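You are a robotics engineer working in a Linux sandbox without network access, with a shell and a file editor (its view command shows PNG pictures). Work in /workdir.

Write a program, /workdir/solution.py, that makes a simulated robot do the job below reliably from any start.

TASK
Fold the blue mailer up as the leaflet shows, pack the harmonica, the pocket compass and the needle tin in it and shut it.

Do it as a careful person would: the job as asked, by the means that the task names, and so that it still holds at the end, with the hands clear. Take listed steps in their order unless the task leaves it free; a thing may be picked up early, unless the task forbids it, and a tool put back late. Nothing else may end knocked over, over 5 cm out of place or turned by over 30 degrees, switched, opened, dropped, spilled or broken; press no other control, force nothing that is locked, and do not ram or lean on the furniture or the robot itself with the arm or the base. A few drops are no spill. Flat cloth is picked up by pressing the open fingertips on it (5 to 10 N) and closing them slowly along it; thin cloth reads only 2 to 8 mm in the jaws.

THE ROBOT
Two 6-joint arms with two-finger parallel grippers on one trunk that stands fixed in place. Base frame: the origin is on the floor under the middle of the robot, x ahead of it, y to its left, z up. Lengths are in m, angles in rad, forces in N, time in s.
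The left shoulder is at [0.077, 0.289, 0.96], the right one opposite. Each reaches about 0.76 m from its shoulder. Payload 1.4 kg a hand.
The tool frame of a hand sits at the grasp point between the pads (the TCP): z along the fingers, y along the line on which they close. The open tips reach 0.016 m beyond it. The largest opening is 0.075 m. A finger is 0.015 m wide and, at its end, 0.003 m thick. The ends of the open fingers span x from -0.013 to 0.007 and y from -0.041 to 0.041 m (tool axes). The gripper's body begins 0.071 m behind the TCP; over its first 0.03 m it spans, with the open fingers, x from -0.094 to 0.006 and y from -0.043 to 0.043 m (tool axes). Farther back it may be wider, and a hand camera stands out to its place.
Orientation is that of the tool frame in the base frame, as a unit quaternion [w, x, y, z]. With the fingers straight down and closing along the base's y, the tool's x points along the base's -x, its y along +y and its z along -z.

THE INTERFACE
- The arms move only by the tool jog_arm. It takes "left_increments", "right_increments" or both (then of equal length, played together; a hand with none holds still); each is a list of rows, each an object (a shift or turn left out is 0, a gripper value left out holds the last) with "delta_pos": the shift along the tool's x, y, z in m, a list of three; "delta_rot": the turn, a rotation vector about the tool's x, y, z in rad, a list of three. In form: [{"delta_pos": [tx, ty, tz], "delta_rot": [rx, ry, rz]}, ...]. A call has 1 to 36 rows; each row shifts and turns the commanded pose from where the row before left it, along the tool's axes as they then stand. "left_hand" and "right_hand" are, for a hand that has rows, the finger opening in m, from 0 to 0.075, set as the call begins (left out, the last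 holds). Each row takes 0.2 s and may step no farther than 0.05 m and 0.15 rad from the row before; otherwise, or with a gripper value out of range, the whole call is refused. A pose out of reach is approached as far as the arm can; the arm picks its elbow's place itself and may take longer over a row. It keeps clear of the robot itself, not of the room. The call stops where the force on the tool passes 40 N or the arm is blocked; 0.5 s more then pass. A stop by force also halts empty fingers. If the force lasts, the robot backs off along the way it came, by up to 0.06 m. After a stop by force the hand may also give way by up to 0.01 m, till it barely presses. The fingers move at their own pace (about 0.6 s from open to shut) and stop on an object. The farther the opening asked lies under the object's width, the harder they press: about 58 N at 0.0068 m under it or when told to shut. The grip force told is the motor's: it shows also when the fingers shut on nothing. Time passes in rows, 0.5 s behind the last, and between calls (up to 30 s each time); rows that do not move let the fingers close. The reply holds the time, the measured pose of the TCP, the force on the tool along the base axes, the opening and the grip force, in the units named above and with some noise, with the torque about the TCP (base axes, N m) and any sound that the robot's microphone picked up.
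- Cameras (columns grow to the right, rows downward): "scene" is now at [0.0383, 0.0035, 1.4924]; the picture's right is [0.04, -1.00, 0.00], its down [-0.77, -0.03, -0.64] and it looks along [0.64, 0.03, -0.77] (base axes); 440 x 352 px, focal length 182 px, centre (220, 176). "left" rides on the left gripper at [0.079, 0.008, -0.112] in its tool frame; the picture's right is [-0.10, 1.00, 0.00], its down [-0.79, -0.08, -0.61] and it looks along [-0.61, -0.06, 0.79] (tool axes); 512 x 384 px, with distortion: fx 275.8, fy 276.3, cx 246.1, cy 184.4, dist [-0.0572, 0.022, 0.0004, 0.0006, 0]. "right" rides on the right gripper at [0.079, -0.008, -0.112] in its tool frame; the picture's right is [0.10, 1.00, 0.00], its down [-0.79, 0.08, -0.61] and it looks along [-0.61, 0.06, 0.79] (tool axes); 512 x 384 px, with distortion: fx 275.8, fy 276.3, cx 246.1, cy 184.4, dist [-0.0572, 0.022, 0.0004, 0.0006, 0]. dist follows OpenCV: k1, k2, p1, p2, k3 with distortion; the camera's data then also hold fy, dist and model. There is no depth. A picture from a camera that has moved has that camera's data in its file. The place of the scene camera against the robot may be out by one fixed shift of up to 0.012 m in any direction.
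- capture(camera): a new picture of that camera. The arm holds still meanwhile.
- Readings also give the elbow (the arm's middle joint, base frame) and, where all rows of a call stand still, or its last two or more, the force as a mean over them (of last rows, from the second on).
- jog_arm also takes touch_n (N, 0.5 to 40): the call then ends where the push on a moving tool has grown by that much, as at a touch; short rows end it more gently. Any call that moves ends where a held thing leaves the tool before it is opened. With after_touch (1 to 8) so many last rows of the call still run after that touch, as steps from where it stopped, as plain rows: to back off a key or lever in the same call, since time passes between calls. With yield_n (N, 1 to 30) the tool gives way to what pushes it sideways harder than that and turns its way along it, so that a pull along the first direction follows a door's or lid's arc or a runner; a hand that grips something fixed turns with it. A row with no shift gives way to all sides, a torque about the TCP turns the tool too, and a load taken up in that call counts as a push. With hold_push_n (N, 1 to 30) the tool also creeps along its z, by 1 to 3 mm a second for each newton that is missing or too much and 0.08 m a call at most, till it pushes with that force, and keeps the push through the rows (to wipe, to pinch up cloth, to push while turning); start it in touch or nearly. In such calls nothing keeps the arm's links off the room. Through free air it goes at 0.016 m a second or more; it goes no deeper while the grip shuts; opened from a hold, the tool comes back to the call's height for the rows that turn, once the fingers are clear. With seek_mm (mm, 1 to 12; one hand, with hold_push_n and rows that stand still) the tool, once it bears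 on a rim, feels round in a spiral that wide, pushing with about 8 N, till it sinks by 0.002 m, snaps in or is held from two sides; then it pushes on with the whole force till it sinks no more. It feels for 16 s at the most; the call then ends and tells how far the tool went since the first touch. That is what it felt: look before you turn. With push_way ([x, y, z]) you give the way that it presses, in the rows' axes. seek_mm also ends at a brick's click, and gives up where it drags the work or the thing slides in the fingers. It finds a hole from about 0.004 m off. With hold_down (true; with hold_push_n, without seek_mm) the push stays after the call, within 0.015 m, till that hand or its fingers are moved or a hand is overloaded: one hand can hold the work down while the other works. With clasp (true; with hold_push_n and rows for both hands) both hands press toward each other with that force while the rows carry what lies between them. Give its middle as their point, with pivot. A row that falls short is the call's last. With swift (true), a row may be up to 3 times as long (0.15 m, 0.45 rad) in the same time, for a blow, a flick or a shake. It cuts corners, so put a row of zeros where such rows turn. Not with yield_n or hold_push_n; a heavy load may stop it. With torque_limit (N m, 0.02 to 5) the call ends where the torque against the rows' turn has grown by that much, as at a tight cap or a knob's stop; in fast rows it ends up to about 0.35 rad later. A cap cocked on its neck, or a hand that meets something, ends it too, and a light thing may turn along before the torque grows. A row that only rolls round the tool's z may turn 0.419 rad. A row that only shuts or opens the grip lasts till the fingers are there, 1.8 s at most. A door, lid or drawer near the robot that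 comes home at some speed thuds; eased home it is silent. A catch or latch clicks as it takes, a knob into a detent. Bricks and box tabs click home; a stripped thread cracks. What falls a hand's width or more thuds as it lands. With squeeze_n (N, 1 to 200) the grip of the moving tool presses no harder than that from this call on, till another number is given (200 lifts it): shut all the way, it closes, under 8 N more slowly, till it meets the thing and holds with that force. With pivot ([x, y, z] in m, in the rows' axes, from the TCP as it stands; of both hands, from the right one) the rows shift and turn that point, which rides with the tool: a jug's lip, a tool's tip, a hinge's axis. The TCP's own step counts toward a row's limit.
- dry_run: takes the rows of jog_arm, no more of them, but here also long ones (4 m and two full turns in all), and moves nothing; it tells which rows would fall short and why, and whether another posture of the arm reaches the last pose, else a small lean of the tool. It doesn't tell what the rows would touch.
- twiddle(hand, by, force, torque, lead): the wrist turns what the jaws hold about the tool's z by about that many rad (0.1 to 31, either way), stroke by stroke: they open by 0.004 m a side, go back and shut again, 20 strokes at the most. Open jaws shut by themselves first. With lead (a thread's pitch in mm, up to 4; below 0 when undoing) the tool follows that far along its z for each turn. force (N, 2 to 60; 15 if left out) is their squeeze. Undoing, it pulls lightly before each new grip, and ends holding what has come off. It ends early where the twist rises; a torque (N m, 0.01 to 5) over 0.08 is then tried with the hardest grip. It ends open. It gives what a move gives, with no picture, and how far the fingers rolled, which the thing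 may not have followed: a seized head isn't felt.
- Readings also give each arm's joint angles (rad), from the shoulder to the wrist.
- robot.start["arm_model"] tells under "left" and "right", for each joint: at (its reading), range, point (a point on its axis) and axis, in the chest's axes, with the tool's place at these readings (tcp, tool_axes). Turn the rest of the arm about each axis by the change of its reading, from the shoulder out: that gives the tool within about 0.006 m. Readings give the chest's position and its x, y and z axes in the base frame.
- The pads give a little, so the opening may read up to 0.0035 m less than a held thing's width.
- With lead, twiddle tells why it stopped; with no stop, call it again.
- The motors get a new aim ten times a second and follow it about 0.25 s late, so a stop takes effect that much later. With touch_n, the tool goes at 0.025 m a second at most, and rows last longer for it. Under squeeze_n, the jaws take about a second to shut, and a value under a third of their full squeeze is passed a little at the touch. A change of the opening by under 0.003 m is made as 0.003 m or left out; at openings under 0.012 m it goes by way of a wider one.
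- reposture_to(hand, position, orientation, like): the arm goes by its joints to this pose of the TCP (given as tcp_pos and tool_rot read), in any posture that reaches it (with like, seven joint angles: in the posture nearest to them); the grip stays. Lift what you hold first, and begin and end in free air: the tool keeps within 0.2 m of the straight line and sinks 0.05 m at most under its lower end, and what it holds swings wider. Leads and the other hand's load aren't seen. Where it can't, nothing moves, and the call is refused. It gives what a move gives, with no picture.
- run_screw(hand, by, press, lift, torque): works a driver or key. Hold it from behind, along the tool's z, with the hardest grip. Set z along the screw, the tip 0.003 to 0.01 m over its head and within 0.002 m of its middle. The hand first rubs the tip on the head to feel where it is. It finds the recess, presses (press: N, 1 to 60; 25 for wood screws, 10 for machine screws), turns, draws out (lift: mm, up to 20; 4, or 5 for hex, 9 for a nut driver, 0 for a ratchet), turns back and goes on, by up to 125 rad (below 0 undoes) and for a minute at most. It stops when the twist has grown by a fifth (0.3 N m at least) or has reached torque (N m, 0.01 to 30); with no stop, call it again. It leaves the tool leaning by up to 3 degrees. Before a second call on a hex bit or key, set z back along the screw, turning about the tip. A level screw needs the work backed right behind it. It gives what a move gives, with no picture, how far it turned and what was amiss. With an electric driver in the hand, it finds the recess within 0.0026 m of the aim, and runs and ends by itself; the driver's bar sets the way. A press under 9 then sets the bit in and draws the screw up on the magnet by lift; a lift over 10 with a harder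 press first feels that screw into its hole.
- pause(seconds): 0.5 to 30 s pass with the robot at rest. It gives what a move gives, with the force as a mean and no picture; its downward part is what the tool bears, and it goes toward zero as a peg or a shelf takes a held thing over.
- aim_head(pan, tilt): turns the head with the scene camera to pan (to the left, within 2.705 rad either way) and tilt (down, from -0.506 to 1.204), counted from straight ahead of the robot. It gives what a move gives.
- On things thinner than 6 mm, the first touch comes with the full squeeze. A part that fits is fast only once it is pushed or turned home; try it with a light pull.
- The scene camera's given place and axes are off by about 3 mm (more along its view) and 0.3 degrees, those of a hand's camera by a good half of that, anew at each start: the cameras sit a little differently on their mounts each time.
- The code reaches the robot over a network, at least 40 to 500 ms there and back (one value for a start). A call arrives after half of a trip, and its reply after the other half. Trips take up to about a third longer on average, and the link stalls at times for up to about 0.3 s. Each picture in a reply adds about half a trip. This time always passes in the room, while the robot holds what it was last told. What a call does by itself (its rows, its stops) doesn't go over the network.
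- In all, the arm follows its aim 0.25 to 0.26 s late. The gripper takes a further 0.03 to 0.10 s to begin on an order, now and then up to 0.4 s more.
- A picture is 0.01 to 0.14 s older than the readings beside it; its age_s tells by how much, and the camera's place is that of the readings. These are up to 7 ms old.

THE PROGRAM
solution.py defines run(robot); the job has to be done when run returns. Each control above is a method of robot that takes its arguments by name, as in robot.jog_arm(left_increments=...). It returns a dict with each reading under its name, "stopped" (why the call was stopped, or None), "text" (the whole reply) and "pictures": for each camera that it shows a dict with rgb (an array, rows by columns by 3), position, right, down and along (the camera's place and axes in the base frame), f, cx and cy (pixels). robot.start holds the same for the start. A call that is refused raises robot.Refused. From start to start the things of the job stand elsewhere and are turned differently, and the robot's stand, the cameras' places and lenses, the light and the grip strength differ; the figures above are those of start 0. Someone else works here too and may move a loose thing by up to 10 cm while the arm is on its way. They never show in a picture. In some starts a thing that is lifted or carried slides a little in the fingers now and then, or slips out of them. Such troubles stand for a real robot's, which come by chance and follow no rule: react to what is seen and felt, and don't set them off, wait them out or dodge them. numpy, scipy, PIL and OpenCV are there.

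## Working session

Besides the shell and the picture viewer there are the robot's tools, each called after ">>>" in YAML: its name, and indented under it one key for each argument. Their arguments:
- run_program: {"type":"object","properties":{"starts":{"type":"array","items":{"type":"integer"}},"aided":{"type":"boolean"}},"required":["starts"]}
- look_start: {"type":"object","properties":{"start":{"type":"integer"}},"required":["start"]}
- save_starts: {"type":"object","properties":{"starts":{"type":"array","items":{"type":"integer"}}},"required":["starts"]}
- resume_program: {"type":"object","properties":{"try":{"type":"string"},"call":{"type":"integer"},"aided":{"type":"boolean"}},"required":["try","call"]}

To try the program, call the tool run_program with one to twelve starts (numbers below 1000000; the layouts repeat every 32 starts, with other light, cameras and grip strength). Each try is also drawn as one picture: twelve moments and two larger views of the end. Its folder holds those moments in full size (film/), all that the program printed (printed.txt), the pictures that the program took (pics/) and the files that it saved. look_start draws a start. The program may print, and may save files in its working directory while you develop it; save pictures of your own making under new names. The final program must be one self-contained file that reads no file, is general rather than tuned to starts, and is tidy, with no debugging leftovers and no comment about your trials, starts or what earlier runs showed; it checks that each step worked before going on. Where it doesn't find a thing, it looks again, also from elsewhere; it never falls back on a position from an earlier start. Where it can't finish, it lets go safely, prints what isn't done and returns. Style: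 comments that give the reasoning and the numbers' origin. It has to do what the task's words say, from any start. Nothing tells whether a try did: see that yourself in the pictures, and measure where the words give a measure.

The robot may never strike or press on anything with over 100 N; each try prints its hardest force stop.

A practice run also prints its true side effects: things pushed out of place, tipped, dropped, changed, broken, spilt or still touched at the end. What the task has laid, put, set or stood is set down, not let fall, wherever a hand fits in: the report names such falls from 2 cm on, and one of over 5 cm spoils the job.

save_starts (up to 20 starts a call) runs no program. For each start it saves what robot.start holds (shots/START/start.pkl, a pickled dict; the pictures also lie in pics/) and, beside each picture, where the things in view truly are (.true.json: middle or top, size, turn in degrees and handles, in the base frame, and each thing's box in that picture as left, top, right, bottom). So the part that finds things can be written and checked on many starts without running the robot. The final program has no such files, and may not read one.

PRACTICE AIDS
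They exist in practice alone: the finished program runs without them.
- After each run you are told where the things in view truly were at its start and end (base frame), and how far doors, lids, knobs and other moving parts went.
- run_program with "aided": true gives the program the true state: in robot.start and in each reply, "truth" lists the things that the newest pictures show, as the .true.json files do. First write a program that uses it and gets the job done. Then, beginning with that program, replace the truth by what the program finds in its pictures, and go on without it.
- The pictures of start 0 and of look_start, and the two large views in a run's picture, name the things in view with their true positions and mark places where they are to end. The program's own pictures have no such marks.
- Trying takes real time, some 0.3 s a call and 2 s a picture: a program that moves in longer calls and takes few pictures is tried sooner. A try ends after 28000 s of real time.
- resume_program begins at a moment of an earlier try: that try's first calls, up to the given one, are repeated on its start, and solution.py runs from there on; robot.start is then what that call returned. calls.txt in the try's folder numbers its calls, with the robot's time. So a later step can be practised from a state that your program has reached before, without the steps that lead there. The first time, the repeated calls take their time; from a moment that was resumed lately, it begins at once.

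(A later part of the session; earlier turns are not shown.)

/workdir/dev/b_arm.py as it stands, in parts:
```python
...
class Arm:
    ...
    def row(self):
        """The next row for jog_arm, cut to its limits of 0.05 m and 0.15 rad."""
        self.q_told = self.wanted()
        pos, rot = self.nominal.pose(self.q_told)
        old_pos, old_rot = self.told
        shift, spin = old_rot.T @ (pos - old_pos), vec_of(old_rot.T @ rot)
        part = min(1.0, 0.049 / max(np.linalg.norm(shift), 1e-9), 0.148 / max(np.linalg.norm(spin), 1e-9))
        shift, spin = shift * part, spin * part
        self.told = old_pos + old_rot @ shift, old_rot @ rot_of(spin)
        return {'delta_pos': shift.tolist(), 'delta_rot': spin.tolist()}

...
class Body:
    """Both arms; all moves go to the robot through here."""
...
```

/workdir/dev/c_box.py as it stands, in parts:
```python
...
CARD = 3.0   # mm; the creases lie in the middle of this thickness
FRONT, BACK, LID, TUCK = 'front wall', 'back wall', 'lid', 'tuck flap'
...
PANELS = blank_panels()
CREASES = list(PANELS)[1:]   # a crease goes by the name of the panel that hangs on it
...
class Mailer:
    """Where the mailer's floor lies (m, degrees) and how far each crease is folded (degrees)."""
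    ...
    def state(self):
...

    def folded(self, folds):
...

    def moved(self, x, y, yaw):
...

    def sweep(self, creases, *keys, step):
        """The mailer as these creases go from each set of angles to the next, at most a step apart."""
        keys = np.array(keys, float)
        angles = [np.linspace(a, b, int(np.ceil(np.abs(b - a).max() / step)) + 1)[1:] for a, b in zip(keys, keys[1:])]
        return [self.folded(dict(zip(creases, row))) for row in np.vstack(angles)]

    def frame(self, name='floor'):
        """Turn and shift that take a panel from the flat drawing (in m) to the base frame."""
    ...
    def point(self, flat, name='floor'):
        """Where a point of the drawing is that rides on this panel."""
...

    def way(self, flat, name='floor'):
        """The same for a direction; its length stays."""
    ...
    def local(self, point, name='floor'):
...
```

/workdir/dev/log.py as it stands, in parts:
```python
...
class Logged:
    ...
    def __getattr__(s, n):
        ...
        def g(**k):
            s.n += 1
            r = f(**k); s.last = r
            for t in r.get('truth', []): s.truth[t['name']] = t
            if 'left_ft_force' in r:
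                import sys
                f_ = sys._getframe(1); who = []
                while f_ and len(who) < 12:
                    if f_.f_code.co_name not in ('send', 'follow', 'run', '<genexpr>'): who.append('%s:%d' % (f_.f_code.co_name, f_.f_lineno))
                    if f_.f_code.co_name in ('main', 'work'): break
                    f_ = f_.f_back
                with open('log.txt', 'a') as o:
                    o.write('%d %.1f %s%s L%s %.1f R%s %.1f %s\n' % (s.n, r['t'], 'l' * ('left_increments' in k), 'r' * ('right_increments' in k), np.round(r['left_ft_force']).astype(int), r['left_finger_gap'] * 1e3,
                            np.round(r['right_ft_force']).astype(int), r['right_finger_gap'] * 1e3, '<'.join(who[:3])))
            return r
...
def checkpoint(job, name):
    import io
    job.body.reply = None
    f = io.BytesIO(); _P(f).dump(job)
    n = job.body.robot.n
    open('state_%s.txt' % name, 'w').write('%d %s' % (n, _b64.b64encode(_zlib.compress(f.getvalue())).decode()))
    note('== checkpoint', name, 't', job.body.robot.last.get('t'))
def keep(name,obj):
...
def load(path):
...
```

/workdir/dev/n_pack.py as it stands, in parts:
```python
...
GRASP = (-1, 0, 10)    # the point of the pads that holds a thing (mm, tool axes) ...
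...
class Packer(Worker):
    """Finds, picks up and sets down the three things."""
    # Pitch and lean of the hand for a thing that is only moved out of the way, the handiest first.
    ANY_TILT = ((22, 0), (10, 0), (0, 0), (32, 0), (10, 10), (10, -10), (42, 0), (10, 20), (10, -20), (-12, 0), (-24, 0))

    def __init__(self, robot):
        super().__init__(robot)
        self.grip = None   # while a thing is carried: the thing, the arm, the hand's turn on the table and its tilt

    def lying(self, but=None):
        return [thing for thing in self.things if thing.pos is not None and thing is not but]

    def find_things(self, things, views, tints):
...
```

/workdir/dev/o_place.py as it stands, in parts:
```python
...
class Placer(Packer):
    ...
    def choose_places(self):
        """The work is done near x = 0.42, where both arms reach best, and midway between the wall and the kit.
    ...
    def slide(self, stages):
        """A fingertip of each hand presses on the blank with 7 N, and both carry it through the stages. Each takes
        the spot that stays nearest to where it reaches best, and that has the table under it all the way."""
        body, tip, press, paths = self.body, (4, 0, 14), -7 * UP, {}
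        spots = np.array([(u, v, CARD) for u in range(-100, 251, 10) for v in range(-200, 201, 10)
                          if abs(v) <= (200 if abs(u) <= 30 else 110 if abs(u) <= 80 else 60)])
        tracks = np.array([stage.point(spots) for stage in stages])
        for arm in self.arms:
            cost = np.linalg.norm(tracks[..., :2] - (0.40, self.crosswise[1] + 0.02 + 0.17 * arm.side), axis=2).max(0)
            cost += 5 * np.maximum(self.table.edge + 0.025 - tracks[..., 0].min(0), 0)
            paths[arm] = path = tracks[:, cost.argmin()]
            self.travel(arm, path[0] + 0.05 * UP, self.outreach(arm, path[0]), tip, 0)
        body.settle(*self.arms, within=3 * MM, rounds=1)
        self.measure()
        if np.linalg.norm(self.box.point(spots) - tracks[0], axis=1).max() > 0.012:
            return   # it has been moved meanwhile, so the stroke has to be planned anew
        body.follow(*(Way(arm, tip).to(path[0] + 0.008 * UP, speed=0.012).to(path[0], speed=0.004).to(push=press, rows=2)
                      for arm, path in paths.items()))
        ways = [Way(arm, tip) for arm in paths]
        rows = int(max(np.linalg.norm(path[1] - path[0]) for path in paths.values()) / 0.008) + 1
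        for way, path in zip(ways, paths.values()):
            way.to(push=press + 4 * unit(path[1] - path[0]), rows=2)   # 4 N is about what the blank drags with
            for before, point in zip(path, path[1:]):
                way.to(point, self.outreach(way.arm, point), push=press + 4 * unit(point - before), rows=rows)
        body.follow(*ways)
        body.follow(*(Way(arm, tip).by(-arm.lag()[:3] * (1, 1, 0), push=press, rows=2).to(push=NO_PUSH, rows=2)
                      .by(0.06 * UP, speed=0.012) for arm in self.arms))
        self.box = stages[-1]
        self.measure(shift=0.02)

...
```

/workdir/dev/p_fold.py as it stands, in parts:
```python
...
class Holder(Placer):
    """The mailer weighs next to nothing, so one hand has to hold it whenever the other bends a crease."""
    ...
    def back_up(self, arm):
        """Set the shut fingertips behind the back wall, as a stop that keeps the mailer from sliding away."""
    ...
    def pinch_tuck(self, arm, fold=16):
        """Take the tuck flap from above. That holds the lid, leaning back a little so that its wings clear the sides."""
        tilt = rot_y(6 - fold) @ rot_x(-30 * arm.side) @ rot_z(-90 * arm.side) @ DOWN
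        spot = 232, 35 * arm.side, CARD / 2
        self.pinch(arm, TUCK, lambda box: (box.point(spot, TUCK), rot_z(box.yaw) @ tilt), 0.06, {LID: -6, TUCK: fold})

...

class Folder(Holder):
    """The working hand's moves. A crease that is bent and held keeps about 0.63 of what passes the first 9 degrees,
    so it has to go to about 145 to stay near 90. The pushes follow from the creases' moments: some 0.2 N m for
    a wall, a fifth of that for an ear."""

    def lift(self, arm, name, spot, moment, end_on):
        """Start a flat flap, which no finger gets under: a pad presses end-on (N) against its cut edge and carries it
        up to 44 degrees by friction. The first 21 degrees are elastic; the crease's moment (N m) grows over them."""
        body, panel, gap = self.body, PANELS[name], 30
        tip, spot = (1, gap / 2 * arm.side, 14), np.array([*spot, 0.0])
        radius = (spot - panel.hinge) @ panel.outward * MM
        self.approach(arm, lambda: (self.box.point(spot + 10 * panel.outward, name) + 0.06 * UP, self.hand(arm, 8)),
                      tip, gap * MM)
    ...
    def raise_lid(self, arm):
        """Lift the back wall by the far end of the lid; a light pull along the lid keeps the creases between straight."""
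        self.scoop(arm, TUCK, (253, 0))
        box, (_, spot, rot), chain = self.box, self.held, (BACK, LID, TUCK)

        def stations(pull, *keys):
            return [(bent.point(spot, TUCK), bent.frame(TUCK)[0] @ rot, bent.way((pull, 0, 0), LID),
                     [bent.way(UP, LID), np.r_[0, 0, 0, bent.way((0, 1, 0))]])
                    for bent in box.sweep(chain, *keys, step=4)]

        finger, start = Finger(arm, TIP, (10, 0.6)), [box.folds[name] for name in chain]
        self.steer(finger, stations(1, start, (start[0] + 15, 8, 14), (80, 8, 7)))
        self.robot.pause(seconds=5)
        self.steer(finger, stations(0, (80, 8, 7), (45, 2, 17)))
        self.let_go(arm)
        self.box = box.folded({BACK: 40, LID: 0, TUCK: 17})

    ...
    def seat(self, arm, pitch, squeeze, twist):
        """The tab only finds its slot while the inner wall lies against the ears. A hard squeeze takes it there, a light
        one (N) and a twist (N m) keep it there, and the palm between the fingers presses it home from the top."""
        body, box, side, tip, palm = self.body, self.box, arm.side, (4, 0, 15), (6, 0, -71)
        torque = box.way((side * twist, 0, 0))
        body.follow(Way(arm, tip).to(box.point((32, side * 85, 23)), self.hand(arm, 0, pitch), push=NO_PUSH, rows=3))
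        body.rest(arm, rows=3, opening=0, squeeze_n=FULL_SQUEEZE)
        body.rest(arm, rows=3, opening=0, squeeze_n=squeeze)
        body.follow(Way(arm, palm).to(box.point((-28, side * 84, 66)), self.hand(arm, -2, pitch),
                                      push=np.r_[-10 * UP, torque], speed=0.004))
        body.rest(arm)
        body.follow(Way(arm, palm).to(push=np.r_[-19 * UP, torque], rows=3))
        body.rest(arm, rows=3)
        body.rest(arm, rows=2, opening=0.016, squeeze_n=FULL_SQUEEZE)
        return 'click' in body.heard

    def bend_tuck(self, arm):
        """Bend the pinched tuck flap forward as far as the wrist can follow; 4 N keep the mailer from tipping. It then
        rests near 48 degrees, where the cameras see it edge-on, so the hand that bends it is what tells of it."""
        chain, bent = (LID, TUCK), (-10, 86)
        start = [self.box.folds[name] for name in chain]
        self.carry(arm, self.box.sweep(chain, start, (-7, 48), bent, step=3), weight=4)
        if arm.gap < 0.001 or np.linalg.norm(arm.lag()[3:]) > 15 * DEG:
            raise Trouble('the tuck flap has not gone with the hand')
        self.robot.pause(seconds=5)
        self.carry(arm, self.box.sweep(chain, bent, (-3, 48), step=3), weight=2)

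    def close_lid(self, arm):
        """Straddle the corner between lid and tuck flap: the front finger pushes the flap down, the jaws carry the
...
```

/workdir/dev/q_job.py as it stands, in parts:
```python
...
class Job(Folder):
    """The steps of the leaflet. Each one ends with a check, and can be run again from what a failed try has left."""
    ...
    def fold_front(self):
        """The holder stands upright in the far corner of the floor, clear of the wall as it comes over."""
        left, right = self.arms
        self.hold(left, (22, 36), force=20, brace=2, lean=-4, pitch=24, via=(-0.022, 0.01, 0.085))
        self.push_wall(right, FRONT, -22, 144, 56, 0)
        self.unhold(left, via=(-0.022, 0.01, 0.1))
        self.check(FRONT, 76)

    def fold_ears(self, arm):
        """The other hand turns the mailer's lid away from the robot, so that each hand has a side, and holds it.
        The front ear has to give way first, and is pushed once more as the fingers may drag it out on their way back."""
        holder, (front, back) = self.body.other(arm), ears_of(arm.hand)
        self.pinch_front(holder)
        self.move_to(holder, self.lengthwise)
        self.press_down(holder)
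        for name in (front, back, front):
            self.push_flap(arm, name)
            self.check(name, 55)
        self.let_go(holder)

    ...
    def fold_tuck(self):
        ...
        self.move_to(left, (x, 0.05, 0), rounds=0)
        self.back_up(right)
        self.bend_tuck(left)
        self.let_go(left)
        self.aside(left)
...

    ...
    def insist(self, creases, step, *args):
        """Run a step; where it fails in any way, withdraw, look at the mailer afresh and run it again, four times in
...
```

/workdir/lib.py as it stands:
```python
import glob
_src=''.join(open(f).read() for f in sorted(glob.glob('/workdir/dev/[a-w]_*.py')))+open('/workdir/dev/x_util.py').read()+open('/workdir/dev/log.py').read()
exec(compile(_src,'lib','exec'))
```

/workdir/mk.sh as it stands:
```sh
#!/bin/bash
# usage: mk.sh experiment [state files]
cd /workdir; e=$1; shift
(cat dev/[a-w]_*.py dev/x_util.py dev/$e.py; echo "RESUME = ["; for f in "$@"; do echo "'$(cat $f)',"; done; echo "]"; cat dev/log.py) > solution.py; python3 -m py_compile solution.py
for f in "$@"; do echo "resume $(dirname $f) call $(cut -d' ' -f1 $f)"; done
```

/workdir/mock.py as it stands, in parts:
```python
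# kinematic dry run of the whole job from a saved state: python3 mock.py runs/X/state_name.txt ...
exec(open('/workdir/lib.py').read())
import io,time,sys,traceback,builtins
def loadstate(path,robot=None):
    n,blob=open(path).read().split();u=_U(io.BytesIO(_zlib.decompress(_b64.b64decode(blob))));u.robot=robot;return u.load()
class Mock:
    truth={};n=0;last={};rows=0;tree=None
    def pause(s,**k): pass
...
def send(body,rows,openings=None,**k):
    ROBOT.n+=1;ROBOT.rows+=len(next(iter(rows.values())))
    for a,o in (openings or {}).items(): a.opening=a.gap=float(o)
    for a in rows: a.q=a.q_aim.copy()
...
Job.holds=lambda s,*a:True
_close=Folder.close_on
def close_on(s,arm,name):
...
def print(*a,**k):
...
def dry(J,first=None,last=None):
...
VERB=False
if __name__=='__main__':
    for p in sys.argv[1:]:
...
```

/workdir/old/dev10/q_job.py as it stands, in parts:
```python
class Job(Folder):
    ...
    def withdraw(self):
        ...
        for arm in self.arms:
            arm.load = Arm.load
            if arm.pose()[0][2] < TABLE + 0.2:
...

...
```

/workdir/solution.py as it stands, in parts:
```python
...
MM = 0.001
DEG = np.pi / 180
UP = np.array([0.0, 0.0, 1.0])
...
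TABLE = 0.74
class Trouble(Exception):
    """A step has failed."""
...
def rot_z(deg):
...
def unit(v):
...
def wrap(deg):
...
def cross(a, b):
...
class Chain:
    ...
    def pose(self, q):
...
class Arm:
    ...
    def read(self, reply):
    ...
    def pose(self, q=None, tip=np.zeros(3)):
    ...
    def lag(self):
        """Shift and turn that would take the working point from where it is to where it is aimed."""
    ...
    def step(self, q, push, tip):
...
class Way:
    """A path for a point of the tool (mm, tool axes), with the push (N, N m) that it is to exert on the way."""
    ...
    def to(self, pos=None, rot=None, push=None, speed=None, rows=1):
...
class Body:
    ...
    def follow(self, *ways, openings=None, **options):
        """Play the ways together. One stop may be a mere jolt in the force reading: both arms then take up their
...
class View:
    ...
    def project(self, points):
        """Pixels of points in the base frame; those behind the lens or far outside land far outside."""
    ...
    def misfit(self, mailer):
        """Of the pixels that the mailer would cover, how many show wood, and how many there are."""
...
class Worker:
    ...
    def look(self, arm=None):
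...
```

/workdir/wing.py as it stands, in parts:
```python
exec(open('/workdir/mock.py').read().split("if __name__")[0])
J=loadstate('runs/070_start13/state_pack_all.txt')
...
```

```bash
cd /workdir; python3 - <<'EOF'
def sub(p,a,b):
    s=open(p).read();assert s.count(a)==1,(p,a,s.count(a));open(p,'w').write(s.replace(a,b))
sub('dev/n_pack.py',"""    ANY_TILT = ((22, 0), (10, 0), (0, 0), (32, 0), (10, 10), (10, -10), (42, 0), (10, 20), (10, -20), (-12, 0), (-24, 0))""",
"""    ANY_TILT = ((22, 0), (10, 0), (0, 0), (32, 0), (10, 10), (10, -10), (42, 0), (10, 20), (10, -20), (-12, 0),
                (-24, 0))""")
sub('dev/o_place.py',"""        body.follow(*(Way(arm, tip).to(path[0] + 0.008 * UP, speed=0.012).to(path[0], speed=0.004).to(push=press, rows=2)
                      for arm, path in paths.items()))""","""        body.follow(*(Way(arm, tip).to(path[0] + 0.008 * UP, speed=0.012).to(path[0], speed=0.004)
                      .to(push=press, rows=2) for arm, path in paths.items()))""")
sub('dev/p_fold.py',"That holds the lid, leaning back a little so that its wings clear the sides.","That holds the lid, leaning back so that its wings clear the sides.")
sub('dev/p_fold.py',"a light pull along the lid keeps the creases between straight.","a light pull along it keeps the creases between straight.")
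sub('dev/p_fold.py',"""        \"\"\"The tab only finds its slot while the inner wall lies against the ears. A hard squeeze takes it there, a light
        one (N) and a twist""","""        \"\"\"The tab only finds its slot while the inner wall lies against the ears. A hard squeeze takes it there, a
        light one (N) and a twist""")
sub('dev/q_job.py',"The front ear has to give way first, and is pushed once more as the fingers may drag it out on their way back.","The front ear has to give way first, and is pushed again as the fingers may drag it out on their way back.")
sub('dev/c_box.py',"""        angles = [np.linspace(a, b, int(np.ceil(np.abs(b - a).max() / step)) + 1)[1:] for a, b in zip(keys, keys[1:])]
""","""        counts = np.ceil(np.abs(np.diff(keys, axis=0)).max(1) / step).clip(1).astype(int)
        angles = [np.linspace(a, b, count + 1)[1:] for a, b, count in zip(keys, keys[1:], counts)]
""")
sub('dev/q_job.py',"""            self.back_up(right)
            self.close_lid(left)
""","""            self.box = self.box.folded({TUCK: TUCK_REST})
            self.back_up(right)
            self.close_lid(left)
""")
sub('dev/p_fold.py',"""        \"\"\"Bend the pinched tuck flap forward as far as the wrist can follow; 4 N keep the mailer from tipping. It then
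        rests near 48 degrees, where the cameras see it edge-on, so the hand that bends it is what tells of it.\"\"\"
        chain, bent = (LID, TUCK), (-10, 86)""","""        \"\"\"Bend the pinched tuck flap forward as far as the wrist can follow; 4 N keep the mailer from tipping. Where
        it comes to rest, the cameras see it edge-on, so the check is that it has stayed in the jaws all the way.\"\"\"
        chain, bent = (LID, TUCK), (-10, TUCK_BEND)""")
sub('dev/p_fold.py',"(-7, 48), bent","(-7, TUCK_REST), bent")
sub('dev/p_fold.py',"bent, (-3, 48)","bent, (-3, TUCK_REST)")
sub('dev/p_fold.py',"""class Folder(Holder):
    \"\"\"The working hand's moves. A crease that is bent and held keeps about 0.63 of what passes the first 9 degrees,
    so it has to go to about 145 to stay near 90. The pushes follow from the creases' moments: some 0.2 N m for
    a wall, a fifth of that for an ear.\"\"\"
""","""# A crease that is bent and held keeps about 0.63 of what passes the first 9 degrees. So most have to go to about 145
# to stay near 90; the tuck flap is bent less, as it has to spring out against the front wall.
TUCK_BEND, TUCK_REST = 86, 48


class Folder(Holder):
    \"\"\"The working hand's moves. The pushes follow from the creases' moments: some 0.2 N m for a wall, a fifth of
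    that for an ear.\"\"\"
""")
EOF
awk 'length>120{print FILENAME": "FNR": "length}' dev/[a-w]_*.py
cat > dev/x_util.py <<'EOF'

import sys as _sys, builtins as _bi
np.set_printoptions(precision=1,suppress=True,linewidth=200)
SHOW=();KEEP=True;WATCHING=None;LAST={}
def C(a): return np.cos(a*DEG)
def S(a): return np.sin(a*DEG)
def caller(skip=2,n=2):
    f=_sys._getframe(skip);who=[]
    while f and len(who)<n and f.f_code.co_name not in('main','run'):
        if f.f_code.co_name not in('approach','fold_of','<lambda>','measure','bend','steer','follow','rest','steps','dry','step','row','hook','logged'): who.append(f.f_code.co_name)
        f=f.f_back
    return '<'.join(who)
def short(k): return ''.join(w[0] for w in k.split())
def tfolds(): return {t['name'][12:]:t['now'] for t in ROBOT.truth.values() if 'now' in t and t['name'].startswith('blue mailer ')}
def ang(*names):
    T={short(k):v for k,v in tfolds().items()}
    return ' '.join('%s=%.0f'%(n,T[n]) for n in (names or T) if n in T and (names or abs(T[n])>2))
def tmailer(M):
    m=ROBOT.truth['blue mailer']
    y=(m['yaw']+90-M.yaw+90)%180-90+M.yaw
    return Mailer(m['centre'][0],m['centre'][1],y,{**M.folds,**tfolds()})
def overlay(view,M,name=None,k=2):
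    im=cv2.resize(view.rgb[:,:,::-1].copy(),None,fx=k,fy=k,interpolation=cv2.INTER_CUBIC)
    for n,p in PANELS.items():
        e=np.roll(p.outline,-1,axis=0)
        rim=np.concatenate([np.linspace(a,b,6,endpoint=False) for a,b in zip(p.outline,e)])
        px=view.project(M.point(rim+UP*CARD/2,n))
        cv2.polylines(im,[np.round((np.clip(px,-3e3,3e3)+.5)*k*8-4).astype(np.int32)],True,(0,255,255),1,cv2.LINE_AA,3)
    if view.marks is not None:
        for p in view.marks[2]: cv2.circle(im,tuple(np.round((p+.5)*k*8-4).astype(int).tolist()),10,(0,0,255),-1,cv2.LINE_AA,3)
    if view.camera.arm: im=im[::-1,::-1].copy()
    if name: cv2.imwrite(name,im)
    return im
def note(*a):
    if getattr(ROBOT,'quiet',False): return
    with open('notes.txt','a') as o: _bi.print(ROBOT.n,*a,file=o)
def after(owner,name):
    """call f(result, *args, **kw) after owner.name"""
    def deco(f):
        old=owner[name] if isinstance(owner,dict) else getattr(owner,name)
        def hook(*a,**k):
            r=old(*a,**k);f(r,*a,**k);return r
        if isinstance(owner,dict): owner[name]=hook
        else: setattr(owner,name,hook)
    return deco
@after(globals(),'scan')
def _(r,prior,views,doubts): LAST['scan']=prior,views,doubts
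@after(Worker,'measure')
def _(r,J,*a,**k):
    if 'scan' not in LAST: return
    prior,views,doubts=LAST.pop('scan');M=J.box;w,c=sum(v.misfit(M) for v in views);misfit=w/max(c,1);who=caller();T=None
    if not ROBOT.truth:
        note('M',who,'%.0f %.0f %.1f'%(M.x*1e3,M.y*1e3,M.yaw),' '.join('%s=%.0f'%(short(k),v) for k,v in M.folds.items() if abs(v)>3),'misfit %.2f'%misfit)
    else:
        T=tmailer(M);off=getattr(J,'off',np.zeros(2));T=T.moved(T.x+off[0],T.y+off[1],T.yaw)
        e=M.state()-T.state();p=prior.state()-T.state()
        note('M',who,'err %.0f %.0f %.1f (prior %.0f %.0f %.1f)'%(e[0]*1e3,e[1]*1e3,e[2],p[0]*1e3,p[1]*1e3,p[2]),
         ' '.join('%s=%.0f%s'%(short(k),T.folds[k],'(%+.0f)'%d if abs(d)>2.5 else '') for k,d in zip(CREASES,e[3:]) if abs(T.folds[k])>3 or abs(d)>2.5),'misfit %.2f'%misfit)
    if KEEP: keep('m%04d'%ROBOT.n,dict(views=views,prior=prior,doubts=doubts,est=M,truth=T,who=who))
@after(Body,'send')
def _(r,body,*a,**k):
    t=ROBOT.last.get('text','')
    if r or 'heard' in t: note('   >>',caller(),(r or '')[:90],*re.findall(r'heard: .*',t))
@after(Body,'follow')
def _(r,body,*ways,**k):
    if not WATCHING or not ROBOT.truth or not any(w in caller(2,4) for w in WATCHING): return
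    J=JJ;arm=ways[0].arm;J.look(arm);Q=J.box.frame()[0].T
    note('  w',caller(2,1),ang(*SHOW),'box',(J.box.local(tmailer(J.box).point((0,0,0))+np.r_[J.off,0])[:2]).round(),'%.1f'%(ROBOT.truth['blue mailer']['centre'][2]*1e3-741),'| at %s push %s lag %s gap %.1f'%(J.box.local(arm.pose(tip=arm.tip)[0]).round().astype(int),Q@arm.push[:3],(Q@arm.lag()[:3]*1e3).round().astype(int),arm.gap*1e3))
@after(Thing,'search')
def _(r,thing,views,*a,**k): LAST['search']=r;LAST['view']=views[0];LAST.setdefault('all',[]).append((thing.name,r[0]))
def tthing(J,thing):
    t=ROBOT.truth[thing.name];pos=np.array(t['centre'][:2])+getattr(J,'off',0)
    if thing.round: return pos-0.003*rot_z(t['yaw']+90)[:2,0],wrap(t['yaw']+90)
    return pos,(t['yaw']+90)%180-90
@after(Packer,'spot')
def _(r,J,arm,thing):
    score,pos,yaw=LAST['search'];T=tthing(J,thing) if thing.name in ROBOT.truth else None
    note('S',thing.name,'%.2f'%score,*(((pos-T[0])*1e3,round(wrap(thing.yaw-T[1])) if thing.round else round((yaw-T[1]+90)%180-90)) if T else (pos*1e3,yaw)))
    if KEEP: keep('s%04d'%ROBOT.n,dict(view=LAST['view'],box=J.box,name=thing.name,truth=T))
@after(Packer,'find_things')
def _(r,J,things,views,tints):
    note('   found',*['%s %.2f %s'%(n,s,None if t.pos is None else t.pos*1e3) for (n,s),t in zip(LAST['all'][-len(things):],things)])
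    if ROBOT.truth:
        if not hasattr(J,'off'): J.off=np.array([J.box.x,J.box.y])-ROBOT.truth['blue mailer']['centre'][:2];note('off',J.off*1e3)
        note('F',*[(short(t.name),None if t.pos is None else ((t.pos-tthing(J,t)[0])*1e3).round()) for t in things if t.name in ROBOT.truth])
    if KEEP: keep('f%04d'%ROBOT.n,dict(views=views,box=J.box,truth={t.name:tthing(J,t) for t in things if t.name in ROBOT.truth}))
@after(Packer,'offset')
def _(r,J,arm,thing):
    t='';pos,rot=arm.pose(tip=np.array(GRASP)*MM);way=unit(cross(rot[:,1],UP))
    if thing.name in ROBOT.truth: t='true %.1f z %.1f'%((tthing(J,thing)[0]-pos[:2])@way[:2]*1e3,(ROBOT.truth[thing.name]['centre'][2]-pos[2])*1e3)
    note('H',thing.name,'%.2f %.1f'%(LAST['search'][0],r*1e3),t)
@after(Packer,'in_box')
def _(r,J,arm,thing):
    score,seen,yaw=LAST['search'];t=''
    if thing.name in ROBOT.truth: t='true %s'%tmailer(J.box).local(np.array(ROBOT.truth[thing.name]['centre']))
    note('B',thing.name,'%.2f'%score,J.box.local(np.r_[seen,TABLE])[:2],yaw,t)
    if KEEP: keep('b%04d'%ROBOT.n,dict(view=LAST['view'],box=J.box,name=thing.name))
@after(Packer,'take')
def _(r,J,arm,thing,*a): note('   take',thing.name,arm.hand,r,'gap %.1f'%(arm.gap*1e3))
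@after(Packer,'lay')
def _(r,J,pos,yaw): note('   laid',pos*1e3)
@after(Packer,'rake')
def _(r,J,thing): note('   raked',thing.name)
@after(Holder,'close_on')
def _(r,J,arm,name): note('   pinch',name,arm.hand,'%.1f'%(arm.gap*1e3))
@after(Folder,'seat')
def _(r,J,arm,*a): note('   seat',a,r)
@after(Placer,'choose_places')
def _(r,J): note('   edge %.3f'%J.table.edge,np.round(np.array([J.crosswise,J.lengthwise])[:,:2]*1e3).tolist())
NAMES='take_stock lay_out start_front fold_back fold_front right_ears left_ears right_side left_side harmonica compass tin left_wing right_wing tuck shut'.split()
def TROUBLED(e):
    t='%d trouble: %r @ %s'%(ROBOT.n,e,'<'.join('%s:%d'%(f.name,f.lineno) for f in _tb.extract_tb(e.__traceback__)[:0:-1] if f.name!='hook'));note(t)
    _bi.print(t[:150])
_withdraw=Job.withdraw
def withdraw(J):
    try: _withdraw(J)
    except Exception as e: TROUBLED(e);raise
Job.withdraw=withdraw
def steps(J,last=None):
    for i,(text,creases,step,*args) in list(enumerate(J.steps()))[getattr(J,'done',0):]:
        def logged(*a):
            try: step(*a)
            except Exception as e: TROUBLED(e);raise
        name=NAMES[i];note('=====',name)
        failure=J.insist(creases,logged,*args)
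        if failure is not None: raise Trouble('gave up %s: %r'%(name,failure))
        J.done=i+1
        checkpoint(J,name)
        if name==last: break
EOF
cat > dev/e1.py <<'EOF'
SHOW=('fw','bw','l','tf','llw','rlw')
def main(J):
    global JJ;JJ=J
    steps(J)
EOF
python3 - <<'EOF'
def sub(p,a,b):
    s=open(p).read();assert s.count(a)==1,(p,a,s.count(a));open(p,'w').write(s.replace(a,b))
sub('/workdir/dev/log.py',"    job.body.reply = None\n","")
sub('/workdir/dev/log.py',"not in ('send', 'follow', 'run', '<genexpr>')","not in ('send', 'follow', 'run', '<genexpr>', 'hook')")
sub('/workdir/mock.py',"    truth={};n=0;","    quiet=True;truth={};n=0;")
sub('/workdir/mock.py',"_close=Folder.close_on","_close=Holder.close_on")
sub('/workdir/mock.py',"u.robot=robot;return u.load()","u.robot=robot;return upgrade(u.load())\ndef upgrade(J):\n    J.again=False;J.__dict__.setdefault('grip',None)\n    for t in J.things: t.opening=t.width+0.024\n    for a in J.arms: a.__dict__.setdefault('load',NO_LOAD)\n    return J")
sub('/workdir/mock.py',"a.opening=a.gap=float(o)","a.opening=float(o);a.gap=max(float(o),0.002)")
EOF
cat > clean.sh <<'EOF'
#!/bin/bash
cd /workdir; cat dev/[a-w]_*.py > solution.py; python3 -m py_compile solution.py; wc -l solution.py; md5sum solution.py
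EOF
chmod +x clean.sh; ./clean.sh; python3 -m pyflakes solution.py 2>&1 | head; time python3 mock.py runs/084_start59/state_take_stock.txt
```

```text
2349 solution.py
3033132e57f9b189a2dd37b50ea12cf8  solution.py
python3.13: No module named pyflakes
#### runs/084_start59/state_take_stock.txtTraceback (most recent call last):
  File "/workdir/mock.py", line 69, in <module>
    print('####',p);J=loadstate(p);J.choose_places() if J.done==1 else 0;dry(J)
                                   ~~~~~~~~~~~~~~~^^
  File "lib", line 2391, in hook
  File "lib", line 2458, in _
  File "lib", line 2384, in note
NameError: name 'ROBOT' is not defined

real	0m0.626s
user	0m0.602s
sys	0m0.095s
```

```bash
cd /workdir; sed -i "s/    if getattr(ROBOT,'quiet',False): return/    if getattr(globals().get('ROBOT'),'quiet',True) is True and type(globals().get('ROBOT')).__name__!='Logged': return/" dev/x_util.py
python3 - <<'EOF'
s=open('/workdir/dev/x_util.py').read()
s=s.replace("    if getattr(globals().get('ROBOT'),'quiet',True) is True and type(globals().get('ROBOT')).__name__!='Logged': return","    if type(globals().get('ROBOT')).__name__!='Logged': return")
open('/workdir/dev/x_util.py','w').write(s)
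EOF
cat > eq.py <<'EOF'
# equivalence of old and new code in the mock: eq.py old|new state
import sys,os,pickle
which=sys.argv[1]
src=open('/workdir/mock.py').read().split("if __name__")[0]
if which=='old':
    lib=open('/workdir/lib.py').read().replace('/workdir/dev/','/workdir/old/dev10/')
    src=src.replace("exec(open('/workdir/lib.py').read())","exec(lib)").replace('Holder.','Folder.').replace('NO_LOAD','Arm.load').replace('J.again=False','J.attempt=0')
exec(src)
REC=[]
_send=Body.send
def send2(body,rows,openings=None,**k):
    REC.append((caller(2,1),{a.hand:np.array([r['delta_pos']+r['delta_rot'] for r in v]) for a,v in rows.items()},{a.hand:round(o,6) for a,o in (openings or {}).items()},k));return _send(body,rows,openings,**k)
Body.send=send2
J=loadstate(sys.argv[2]);J.choose_places() if J.done==1 else 0;dry(J)
pickle.dump(REC,open('/tmp/rec_%s.pk'%which,'wb'))
EOF
cat > eqc.py <<'EOF'
import pickle,numpy as np
A,B=(pickle.load(open('/tmp/rec_%s.pk'%w,'rb')) for w in('old','new'))
print(len(A),len(B));bad={}
for i,(a,b) in enumerate(zip(A,B)):
    d=9
    if a[1].keys()==b[1].keys() and a[2:]==b[2:] and all(a[1][h].shape==b[1][h].shape for h in a[1]): d=max(np.abs(a[1][h]-b[1][h]).max() for h in a[1])
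    if d>1e-4: bad.setdefault((a[0],b[0]),[]).append((i,round(float(d),4)))
for k,v in bad.items(): print(k,len(v),v[:4])
EOF
sed -i 's/FRONT, -22, 144/FRONT, -22, 142/' dev/q_job.py
for s in 59 63; do (python3 eq.py old runs/084_start$s/state_take_stock.txt & python3 eq.py new runs/084_start$s/state_take_stock.txt; wait); python3 eqc.py; done; sed -i 's/FRONT, -22, 142/FRONT, -22, 144/' dev/q_job.py
```

```text
   edge 0.240 C 0.420 0.015 span [-480.  570.]
   lid height 65.9
694 694
('carry', 'carry') 1 [(380, 9.0)]
('press_down', 'press_down') 2 [(381, 0.0001), (387, 0.0001)]
('roll_box', 'tip_box') 2 [(383, 0.0002), (386, 0.0003)]
('ease', 'ease') 1 [(443, 0.0002)]
('let_go', 'let_go') 1 [(445, 9.0)]
('travel', 'travel') 1 [(446, 0.0002)]
     ! plate l 2 hold<fold_front
     ! plate l -12 travel<pinch
     ! plate l -6 pinch<pinch_front
   edge 0.185 C 0.375 0.022 span [-470.  575.]
     ! plate l 2 hold<fold_front
     ! plate l -12 travel<pinch
     ! plate l -6 pinch<pinch_front
   lid height 65.9
699 699
('slide', 'slide') 1 [(35, 0.0101)]
('carry', 'carry') 1 [(385, 9.0)]
('press_down', 'press_down') 2 [(386, 0.0001), (392, 0.0001)]
('roll_box', 'tip_box') 1 [(388, 0.0002)]
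('ease', 'ease') 1 [(448, 0.0002)]
('let_go', 'let_go') 1 [(450, 9.0)]
('travel', 'travel') 1 [(451, 0.0002)]
```

```bash
cd /workdir; ./mk.sh e1; grep -c "" solution.py
```

```text
2560
```

>>> run_program:
  starts: [95,122]
  aided: true

```text
start 95: the program ran to its end; ended at 1616 s after 1284 calls; force stops 1, the hardest at 40 N; side effects: none; picture: runs/085_start95/film.png
truly, at the start (base frame, m): blue mailer middle [0.4, 0.094, 0.741], turned -42.0 degrees; harmonica middle [0.25, -0.187, 0.748], turned 60.0 degrees; blue mailer inside top [0.402, 0.097, 0.743], turned -42.0 degrees; pocket compass middle [0.405, -0.269, 0.748], turned 145.0 degrees; needle tin middle [0.352, 0.325, 0.748], turned 23.0 degrees; blue mailer left outer wall middle [0.311, 0.175, 0.741], turned to -0.0 degrees (shut 90.0, open 0.0); blue mailer left wall top middle [0.285, 0.198, 0.741], turned to -0.0 degrees (shut 90.0, open 0.0); blue mailer left front ear middle [0.265, 0.106, 0.741], turned to -0.0 degrees (shut 90.0, open 0.0); blue mailer left inner wall middle [0.259, 0.221, 0.741], turned to -0.0 degrees (shut 90.0, open 0.0); blue mailer left back ear middle [0.374, 0.227, 0.741], turned to 0.0 degrees (shut 90.0, open 0.0); blue mailer front wall middle [0.344, 0.033, 0.741], turned to 0.0 degrees (shut 90.0, open 0.0); blue mailer back wall middle [0.455, 0.156, 0.741], turned to -0.0 degrees (shut 90.0, open 0.0); blue mailer right front ear middle [0.425, -0.038, 0.741], turned to -0.0 degrees (shut 90.0, open 0.0); blue mailer left lid wing middle [0.435, 0.283, 0.741], turned to 0.0 degrees (shut 90.0, open 0.0); blue mailer lid middle [0.51, 0.216, 0.741], turned to -0.0 degrees (shut 90.0, open 0.0); blue mailer right outer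 wall middle [0.489, 0.014, 0.741], turned to -0.0 degrees (shut 90.0, open 0.0)
truly, at the end (base frame, m): copper shield can middle [0.305, -0.52, 0.773], turned -90.0 degrees; blue mailer left wall top middle [0.403, 0.132, 0.804], turned to 92.6 degrees (shut 90.0, open 0.0); silvered amplifier tube middle [0.427, -0.532, 0.79], turned -90.0 degrees; blue mailer left outer wall middle [0.403, 0.136, 0.773], turned to 89.6 degrees (shut 90.0, open 0.0); blue mailer left inner wall middle [0.403, 0.128, 0.774], turned to 86.8 degrees (shut 90.0, open 0.0); blue mailer left lid wing middle [0.405, 0.121, 0.779], turned to 96.5 degrees (shut 90.0, open 0.0); silvered amplifier tube middle [0.493, -0.499, 0.79], turned -90.0 degrees; copper shield can middle [0.305, -0.61, 0.773], turned -90.0 degrees; amber detector tube middle [0.427, -0.598, 0.79], turned -90.0 degrees; blue mailer lid middle [0.403, 0.047, 0.802], turned to 91.5 degrees (shut 90.0, open 0.0); blue mailer right wall top middle [0.402, -0.038, 0.804], turned to 92.6 degrees (shut 90.0, open 0.0); blue mailer front wall middle [0.351, 0.047, 0.773], turned to 89.2 degrees (shut 90.0, open 0.0); silvered amplifier tube middle [0.493, -0.565, 0.79], turned -90.0 degrees; blue mailer tuck flap middle [0.354, 0.047, 0.772], turned to 88.1 degrees (shut 90.0, open 0.0); tube holder middle [0.46, -0.565, 0.748], turned -90.0 degrees; blue mailer right outer wall middle [0.402, -0.042, 0.773], turned to 89.6 degrees (shut 90.0, open 0.0)
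truly, parts that move: blue mailer left outer wall turns from 90 (shut) to 0 (open) degrees: -0 at the start, -1.2 to 90.4 on the way, 89.6 at the end; blue mailer left wall top turns from 90 (shut) to 0 (open) degrees: -0 at the start, -0 to 99.5 on the way, 92.6 at the end; blue mailer left front ear turns from 90 (shut) to 0 (open) degrees: -0 at the start, -30.6 to 150.8 on the way, 89.4 at the end; blue mailer left inner wall turns from 90 (shut) to 0 (open) degrees: -0 at the start, -0.1 to 110.7 on the way, 86.8 at the end; blue mailer left back ear turns from 90 (shut) to 0 (open) degrees: 0 at the start, -29.5 to 147.2 on the way, 89.5 at the end; blue mailer front wall turns from 90 (shut) to 0 (open) degrees: 0 at the start, 0 to 147.7 on the way, 89.2 at the end; blue mailer back wall turns from 90 (shut) to 0 (open) degrees: -0 at the start, -0 to 147.4 on the way, 91.2 at the end; blue mailer right front ear turns from 90 (shut) to 0 (open) degrees: -0 at the start, -30.6 to 142.8 on the way, 89.4 at the end
all steps done

start 122: the program ran to its end; ended at 1699 s after 1325 calls; force stops 1, the hardest at 40 N; side effects: none; picture: runs/085_start122/film.png
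truly, at the start (base frame, m): blue mailer middle [0.319, -0.001, 0.741], turned -107.0 degrees; harmonica middle [0.417, -0.311, 0.748], turned -56.0 degrees; blue mailer inside top [0.323, -0.002, 0.743], turned -107.0 degrees; pocket compass middle [0.513, -0.225, 0.748], turned 54.0 degrees; needle tin middle [0.251, 0.203, 0.748], turned -41.0 degrees; blue mailer right inner wall middle [0.263, -0.181, 0.741], turned to -0.0 degrees (shut 90.0, open 0.0); blue mailer right wall top middle [0.273, -0.148, 0.741], turned to -0.0 degrees (shut 90.0, open 0.0); blue mailer right back ear middle [0.365, -0.127, 0.741], turned to 0.0 degrees (shut 90.0, open 0.0); blue mailer left outer wall middle [0.355, 0.114, 0.741], turned to -0.0 degrees (shut 90.0, open 0.0); blue mailer right outer wall middle [0.283, -0.115, 0.741], turned to -0.0 degrees (shut 90.0, open 0.0); blue mailer left front ear middle [0.273, 0.126, 0.741], turned to -0.0 degrees (shut 90.0, open 0.0); blue mailer left wall top middle [0.365, 0.147, 0.741], turned to -0.0 degrees (shut 90.0, open 0.0); blue mailer left inner wall middle [0.375, 0.18, 0.741], turned to -0.0 degrees (shut 90.0, open 0.0); blue mailer right lid wing middle [0.446, -0.145, 0.741], turned to 0.0 degrees (shut 90.0, open 0.0); blue mailer front wall middle [0.24, 0.024, 0.741], turned to 0.0 degrees (shut 90.0, open 0.0); blue mailer left back ear middle [0.429, 0.078, 0.741], turned to 0.0 degrees (shut 90.0, open 0.0)
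truly, at the end (base frame, m): blue mailer left wall top middle [0.409, 0.114, 0.804], turned to 92.6 degrees (shut 90.0, open 0.0); blue mailer left outer wall middle [0.409, 0.117, 0.773], turned to 89.6 degrees (shut 90.0, open 0.0); blue mailer left inner wall middle [0.409, 0.11, 0.774], turned to 86.8 degrees (shut 90.0, open 0.0); blue mailer left lid wing middle [0.411, 0.101, 0.78], turned to 102.3 degrees (shut 90.0, open 0.0); copper shield can middle [0.305, -0.62, 0.773], turned -90.0 degrees; blue mailer right wall top middle [0.409, -0.056, 0.804], turned to 92.4 degrees (shut 90.0, open 0.0); blue mailer right outer wall middle [0.409, -0.06, 0.773], turned to 89.6 degrees (shut 90.0, open 0.0); blue mailer lid middle [0.409, 0.029, 0.802], turned to 91.5 degrees (shut 90.0, open 0.0); blue mailer front wall middle [0.357, 0.029, 0.773], turned to 89.2 degrees (shut 90.0, open 0.0); blue mailer right inner wall middle [0.409, -0.053, 0.774], turned to 86.9 degrees (shut 90.0, open 0.0); blue mailer right lid wing middle [0.41, -0.043, 0.78], turned to 103.0 degrees (shut 90.0, open 0.0); silvered amplifier tube middle [0.427, -0.632, 0.79], turned -90.0 degrees; silvered amplifier tube middle [0.493, -0.599, 0.79], turned -90.0 degrees; blue mailer back wall middle [0.46, 0.029, 0.773], turned to 91.2 degrees (shut 90.0, open 0.0); copper shield can middle [0.305, -0.71, 0.773], turned -90.0 degrees; silvered amplifier tube middle [0.493, -0.665, 0.79], turned -90.0 degrees
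truly, parts that move: blue mailer right inner wall turns from 90 (shut) to 0 (open) degrees: -0 at the start, -0 to 110.7 on the way, 86.9 at the end; blue mailer right wall top turns from 90 (shut) to 0 (open) degrees: -0 at the start, -0.1 to 99.6 on the way, 92.4 at the end; blue mailer right back ear turns from 90 (shut) to 0 (open) degrees: 0 at the start, -27.9 to 138.6 on the way, 89.4 at the end; blue mailer left outer wall turns from 90 (shut) to 0 (open) degrees: -0 at the start, -0.6 to 90.4 on the way, 89.6 at the end; blue mailer right outer wall turns from 90 (shut) to 0 (open) degrees: -0 at the start, -0 to 90.4 on the way, 89.6 at the end; blue mailer left front ear turns from 90 (shut) to 0 (open) degrees: -0 at the start, -28.2 to 146.4 on the way, 89.4 at the end; blue mailer left wall top turns from 90 (shut) to 0 (open) degrees: -0 at the start, -0.1 to 99.7 on the way, 92.6 at the end; blue mailer left inner wall turns from 90 (shut) to 0 (open) degrees: -0 at the start, -0.1 to 110.8 on the way, 86.8 at the end
all steps done
```

```bash
cd /workdir; md5sum solution.py; ls runs | tail -3; for d in runs/085*; do echo $d; grep -E "trouble|>>|seat|^[0-9]+ (B|H|F) |check<fold_front|M (fold_tuck|close_lid|check<shut)" $d/notes.txt | sed -E 's/ (lfe|lbe|low|lwt|liw|rfe|rbe|row|rwt|riw)=[^ ]*//g' | cut -c1-150; done
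```

```text
696e25cdd155793ace574c88bf4b5c50  solution.py
084_start90
085_start122
085_start95
runs/085_start122
89 F ('h', array([-0., -0.])) ('pc', array([ 0., -0.])) ('nt', array([-2., -1.]))
107 H harmonica 0.14 2.3 true 0.6 z 0.0
132 H pocket compass 0.42 2.0 true -0.7 z -2.0
157 H needle tin 0.24 0.0 true 3.7 z -0.8
454 M check<fold_front err 1 -1 0.9 (prior -1 -0 0.3) fw=88(+3) bw=86 l=-7 tf=16 misfit 0.00
848    >> roll_in<fold_side stopped in row 3 (right hand): the held thing left the tool; the commanded pose is now the
858    >> seat<<genexpr> stopped in row 1 (right hand): the force on the tool passed its limit at 40 N (the reading heard: click
860    seat (48, 8, 0.3) True
956    >> roll_in<fold_side stopped in row 3 (left hand): the held thing left the tool; the commanded pose is now the 
962    >> seat<<genexpr>  heard: click
966    seat (48, 8, 0.3) True
999 H harmonica 0.27 0.5 true -1.1 z -1.2
1016 B harmonica 0.68 [26.1 -3.4] -90 true [26.  -2.5 11. ]
1032 H pocket compass 0.40 -7.0 true -7.4 z -4.9
1048 B pocket compass 0.92 [-13.8 -24.1] 129.65253081985085 true [-14.6 -23.3  11. ]
1068 H needle tin 0.23 0.0 true 5.8 z -2.9
1086 B needle tin 0.84 [-10.1  26. ] 0 true [-13.8  23.5  11. ]
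1248 M fold_tuck<insist err 1 -3 0.7 (prior 3 2 1.2) fw=90 bw=90 l=-7 tf=52(-4) llw=103 rlw=103(+5) misfit 0.08
1263 M close_lid<shut err 5 -2 0.5 (prior 2 -1 0.6) fw=90 bw=90 l=-6(+3) tf=52(-10) llw=103 rlw=103(+4) misfit 0.08
1308 M check<shut err 1 2 0.0 (prior 2 3 -1.5) fw=89 bw=91 l=92(+14) tf=88(-9) llw=102 rlw=103(+4) misfit 0.02
1325 M check<shut err 2 -1 0.1 (prior 0 1 0.2) fw=89 bw=91 l=92(+15) tf=88(-12) llw=102 rlw=103(+4) misfit 0.03
runs/085_start95
86 F ('h', array([-1., -2.])) ('pc', array([ 1., -0.])) ('nt', array([-4., -4.]))
100 H harmonica 0.28 -0.5 true 0.6 z -1.5
124 H pocket compass 0.33 2.2 true 0.9 z -1.2
149 H needle tin 0.18 3.9 true 3.1 z -0.8
416 M check<fold_front err -1 -1 -0.0 (prior -1 1 -0.3) fw=88(+3) bw=86 l=-8 tf=19 misfit 0.01
816    >> roll_in<fold_side stopped in row 3 (right hand): the held thing left the tool; the commanded pose is now the
822    >> seat<<genexpr>  heard: click
826    seat (48, 8, 0.3) True
921    >> roll_in<fold_side stopped in row 3 (left hand): the held thing left the tool; the commanded pose is now the 
931    >> seat<<genexpr> stopped in row 1 (left hand): the force on the tool passed its limit at 40 N (the readings heard: click
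933    seat (48, 8, 0.3) True
963 H harmonica 0.26 0.7 true -1.2 z -1.6
977 B harmonica 0.83 [28.   0.7] -90 true [29.   1.5 11. ]
998 H pocket compass 0.37 4.1 true -0.8 z -1.4
1012 B pocket compass 0.77 [-15.5 -26.3] -138.15790592492542 true [-17.5 -26.3  11. ]
1035 H needle tin 0.19 5.4 true 6.2 z -1.1
1051 B needle tin 0.88 [-8.5 23.8] 0 true [-6.4 24.9 11. ]
1211 M fold_tuck<insist err 2 -1 0.3 (prior 3 -2 0.5) fw=90 bw=90 l=-8(+4) tf=49(+3) llw=97(+9) rlw=102(+7) misfit 0.07
1227 M close_lid<shut err 4 -1 -0.0 (prior 0 -2 0.2) fw=90 bw=90 l=-8(+3) tf=49(-5) llw=97 rlw=102(+4) misfit 0.09
1268 M check<shut err 0 0 -0.4 (prior -1 1 -1.0) fw=89 bw=91 l=92(+4) tf=88(-5) llw=97 rlw=102(+4) misfit 0.02
1284 M check<shut err 1 -1 -0.4 (prior -0 3 -0.1) fw=89 bw=91 l=92(+6) tf=88(-6) llw=96 rlw=102(+4) misfit 0.02
```

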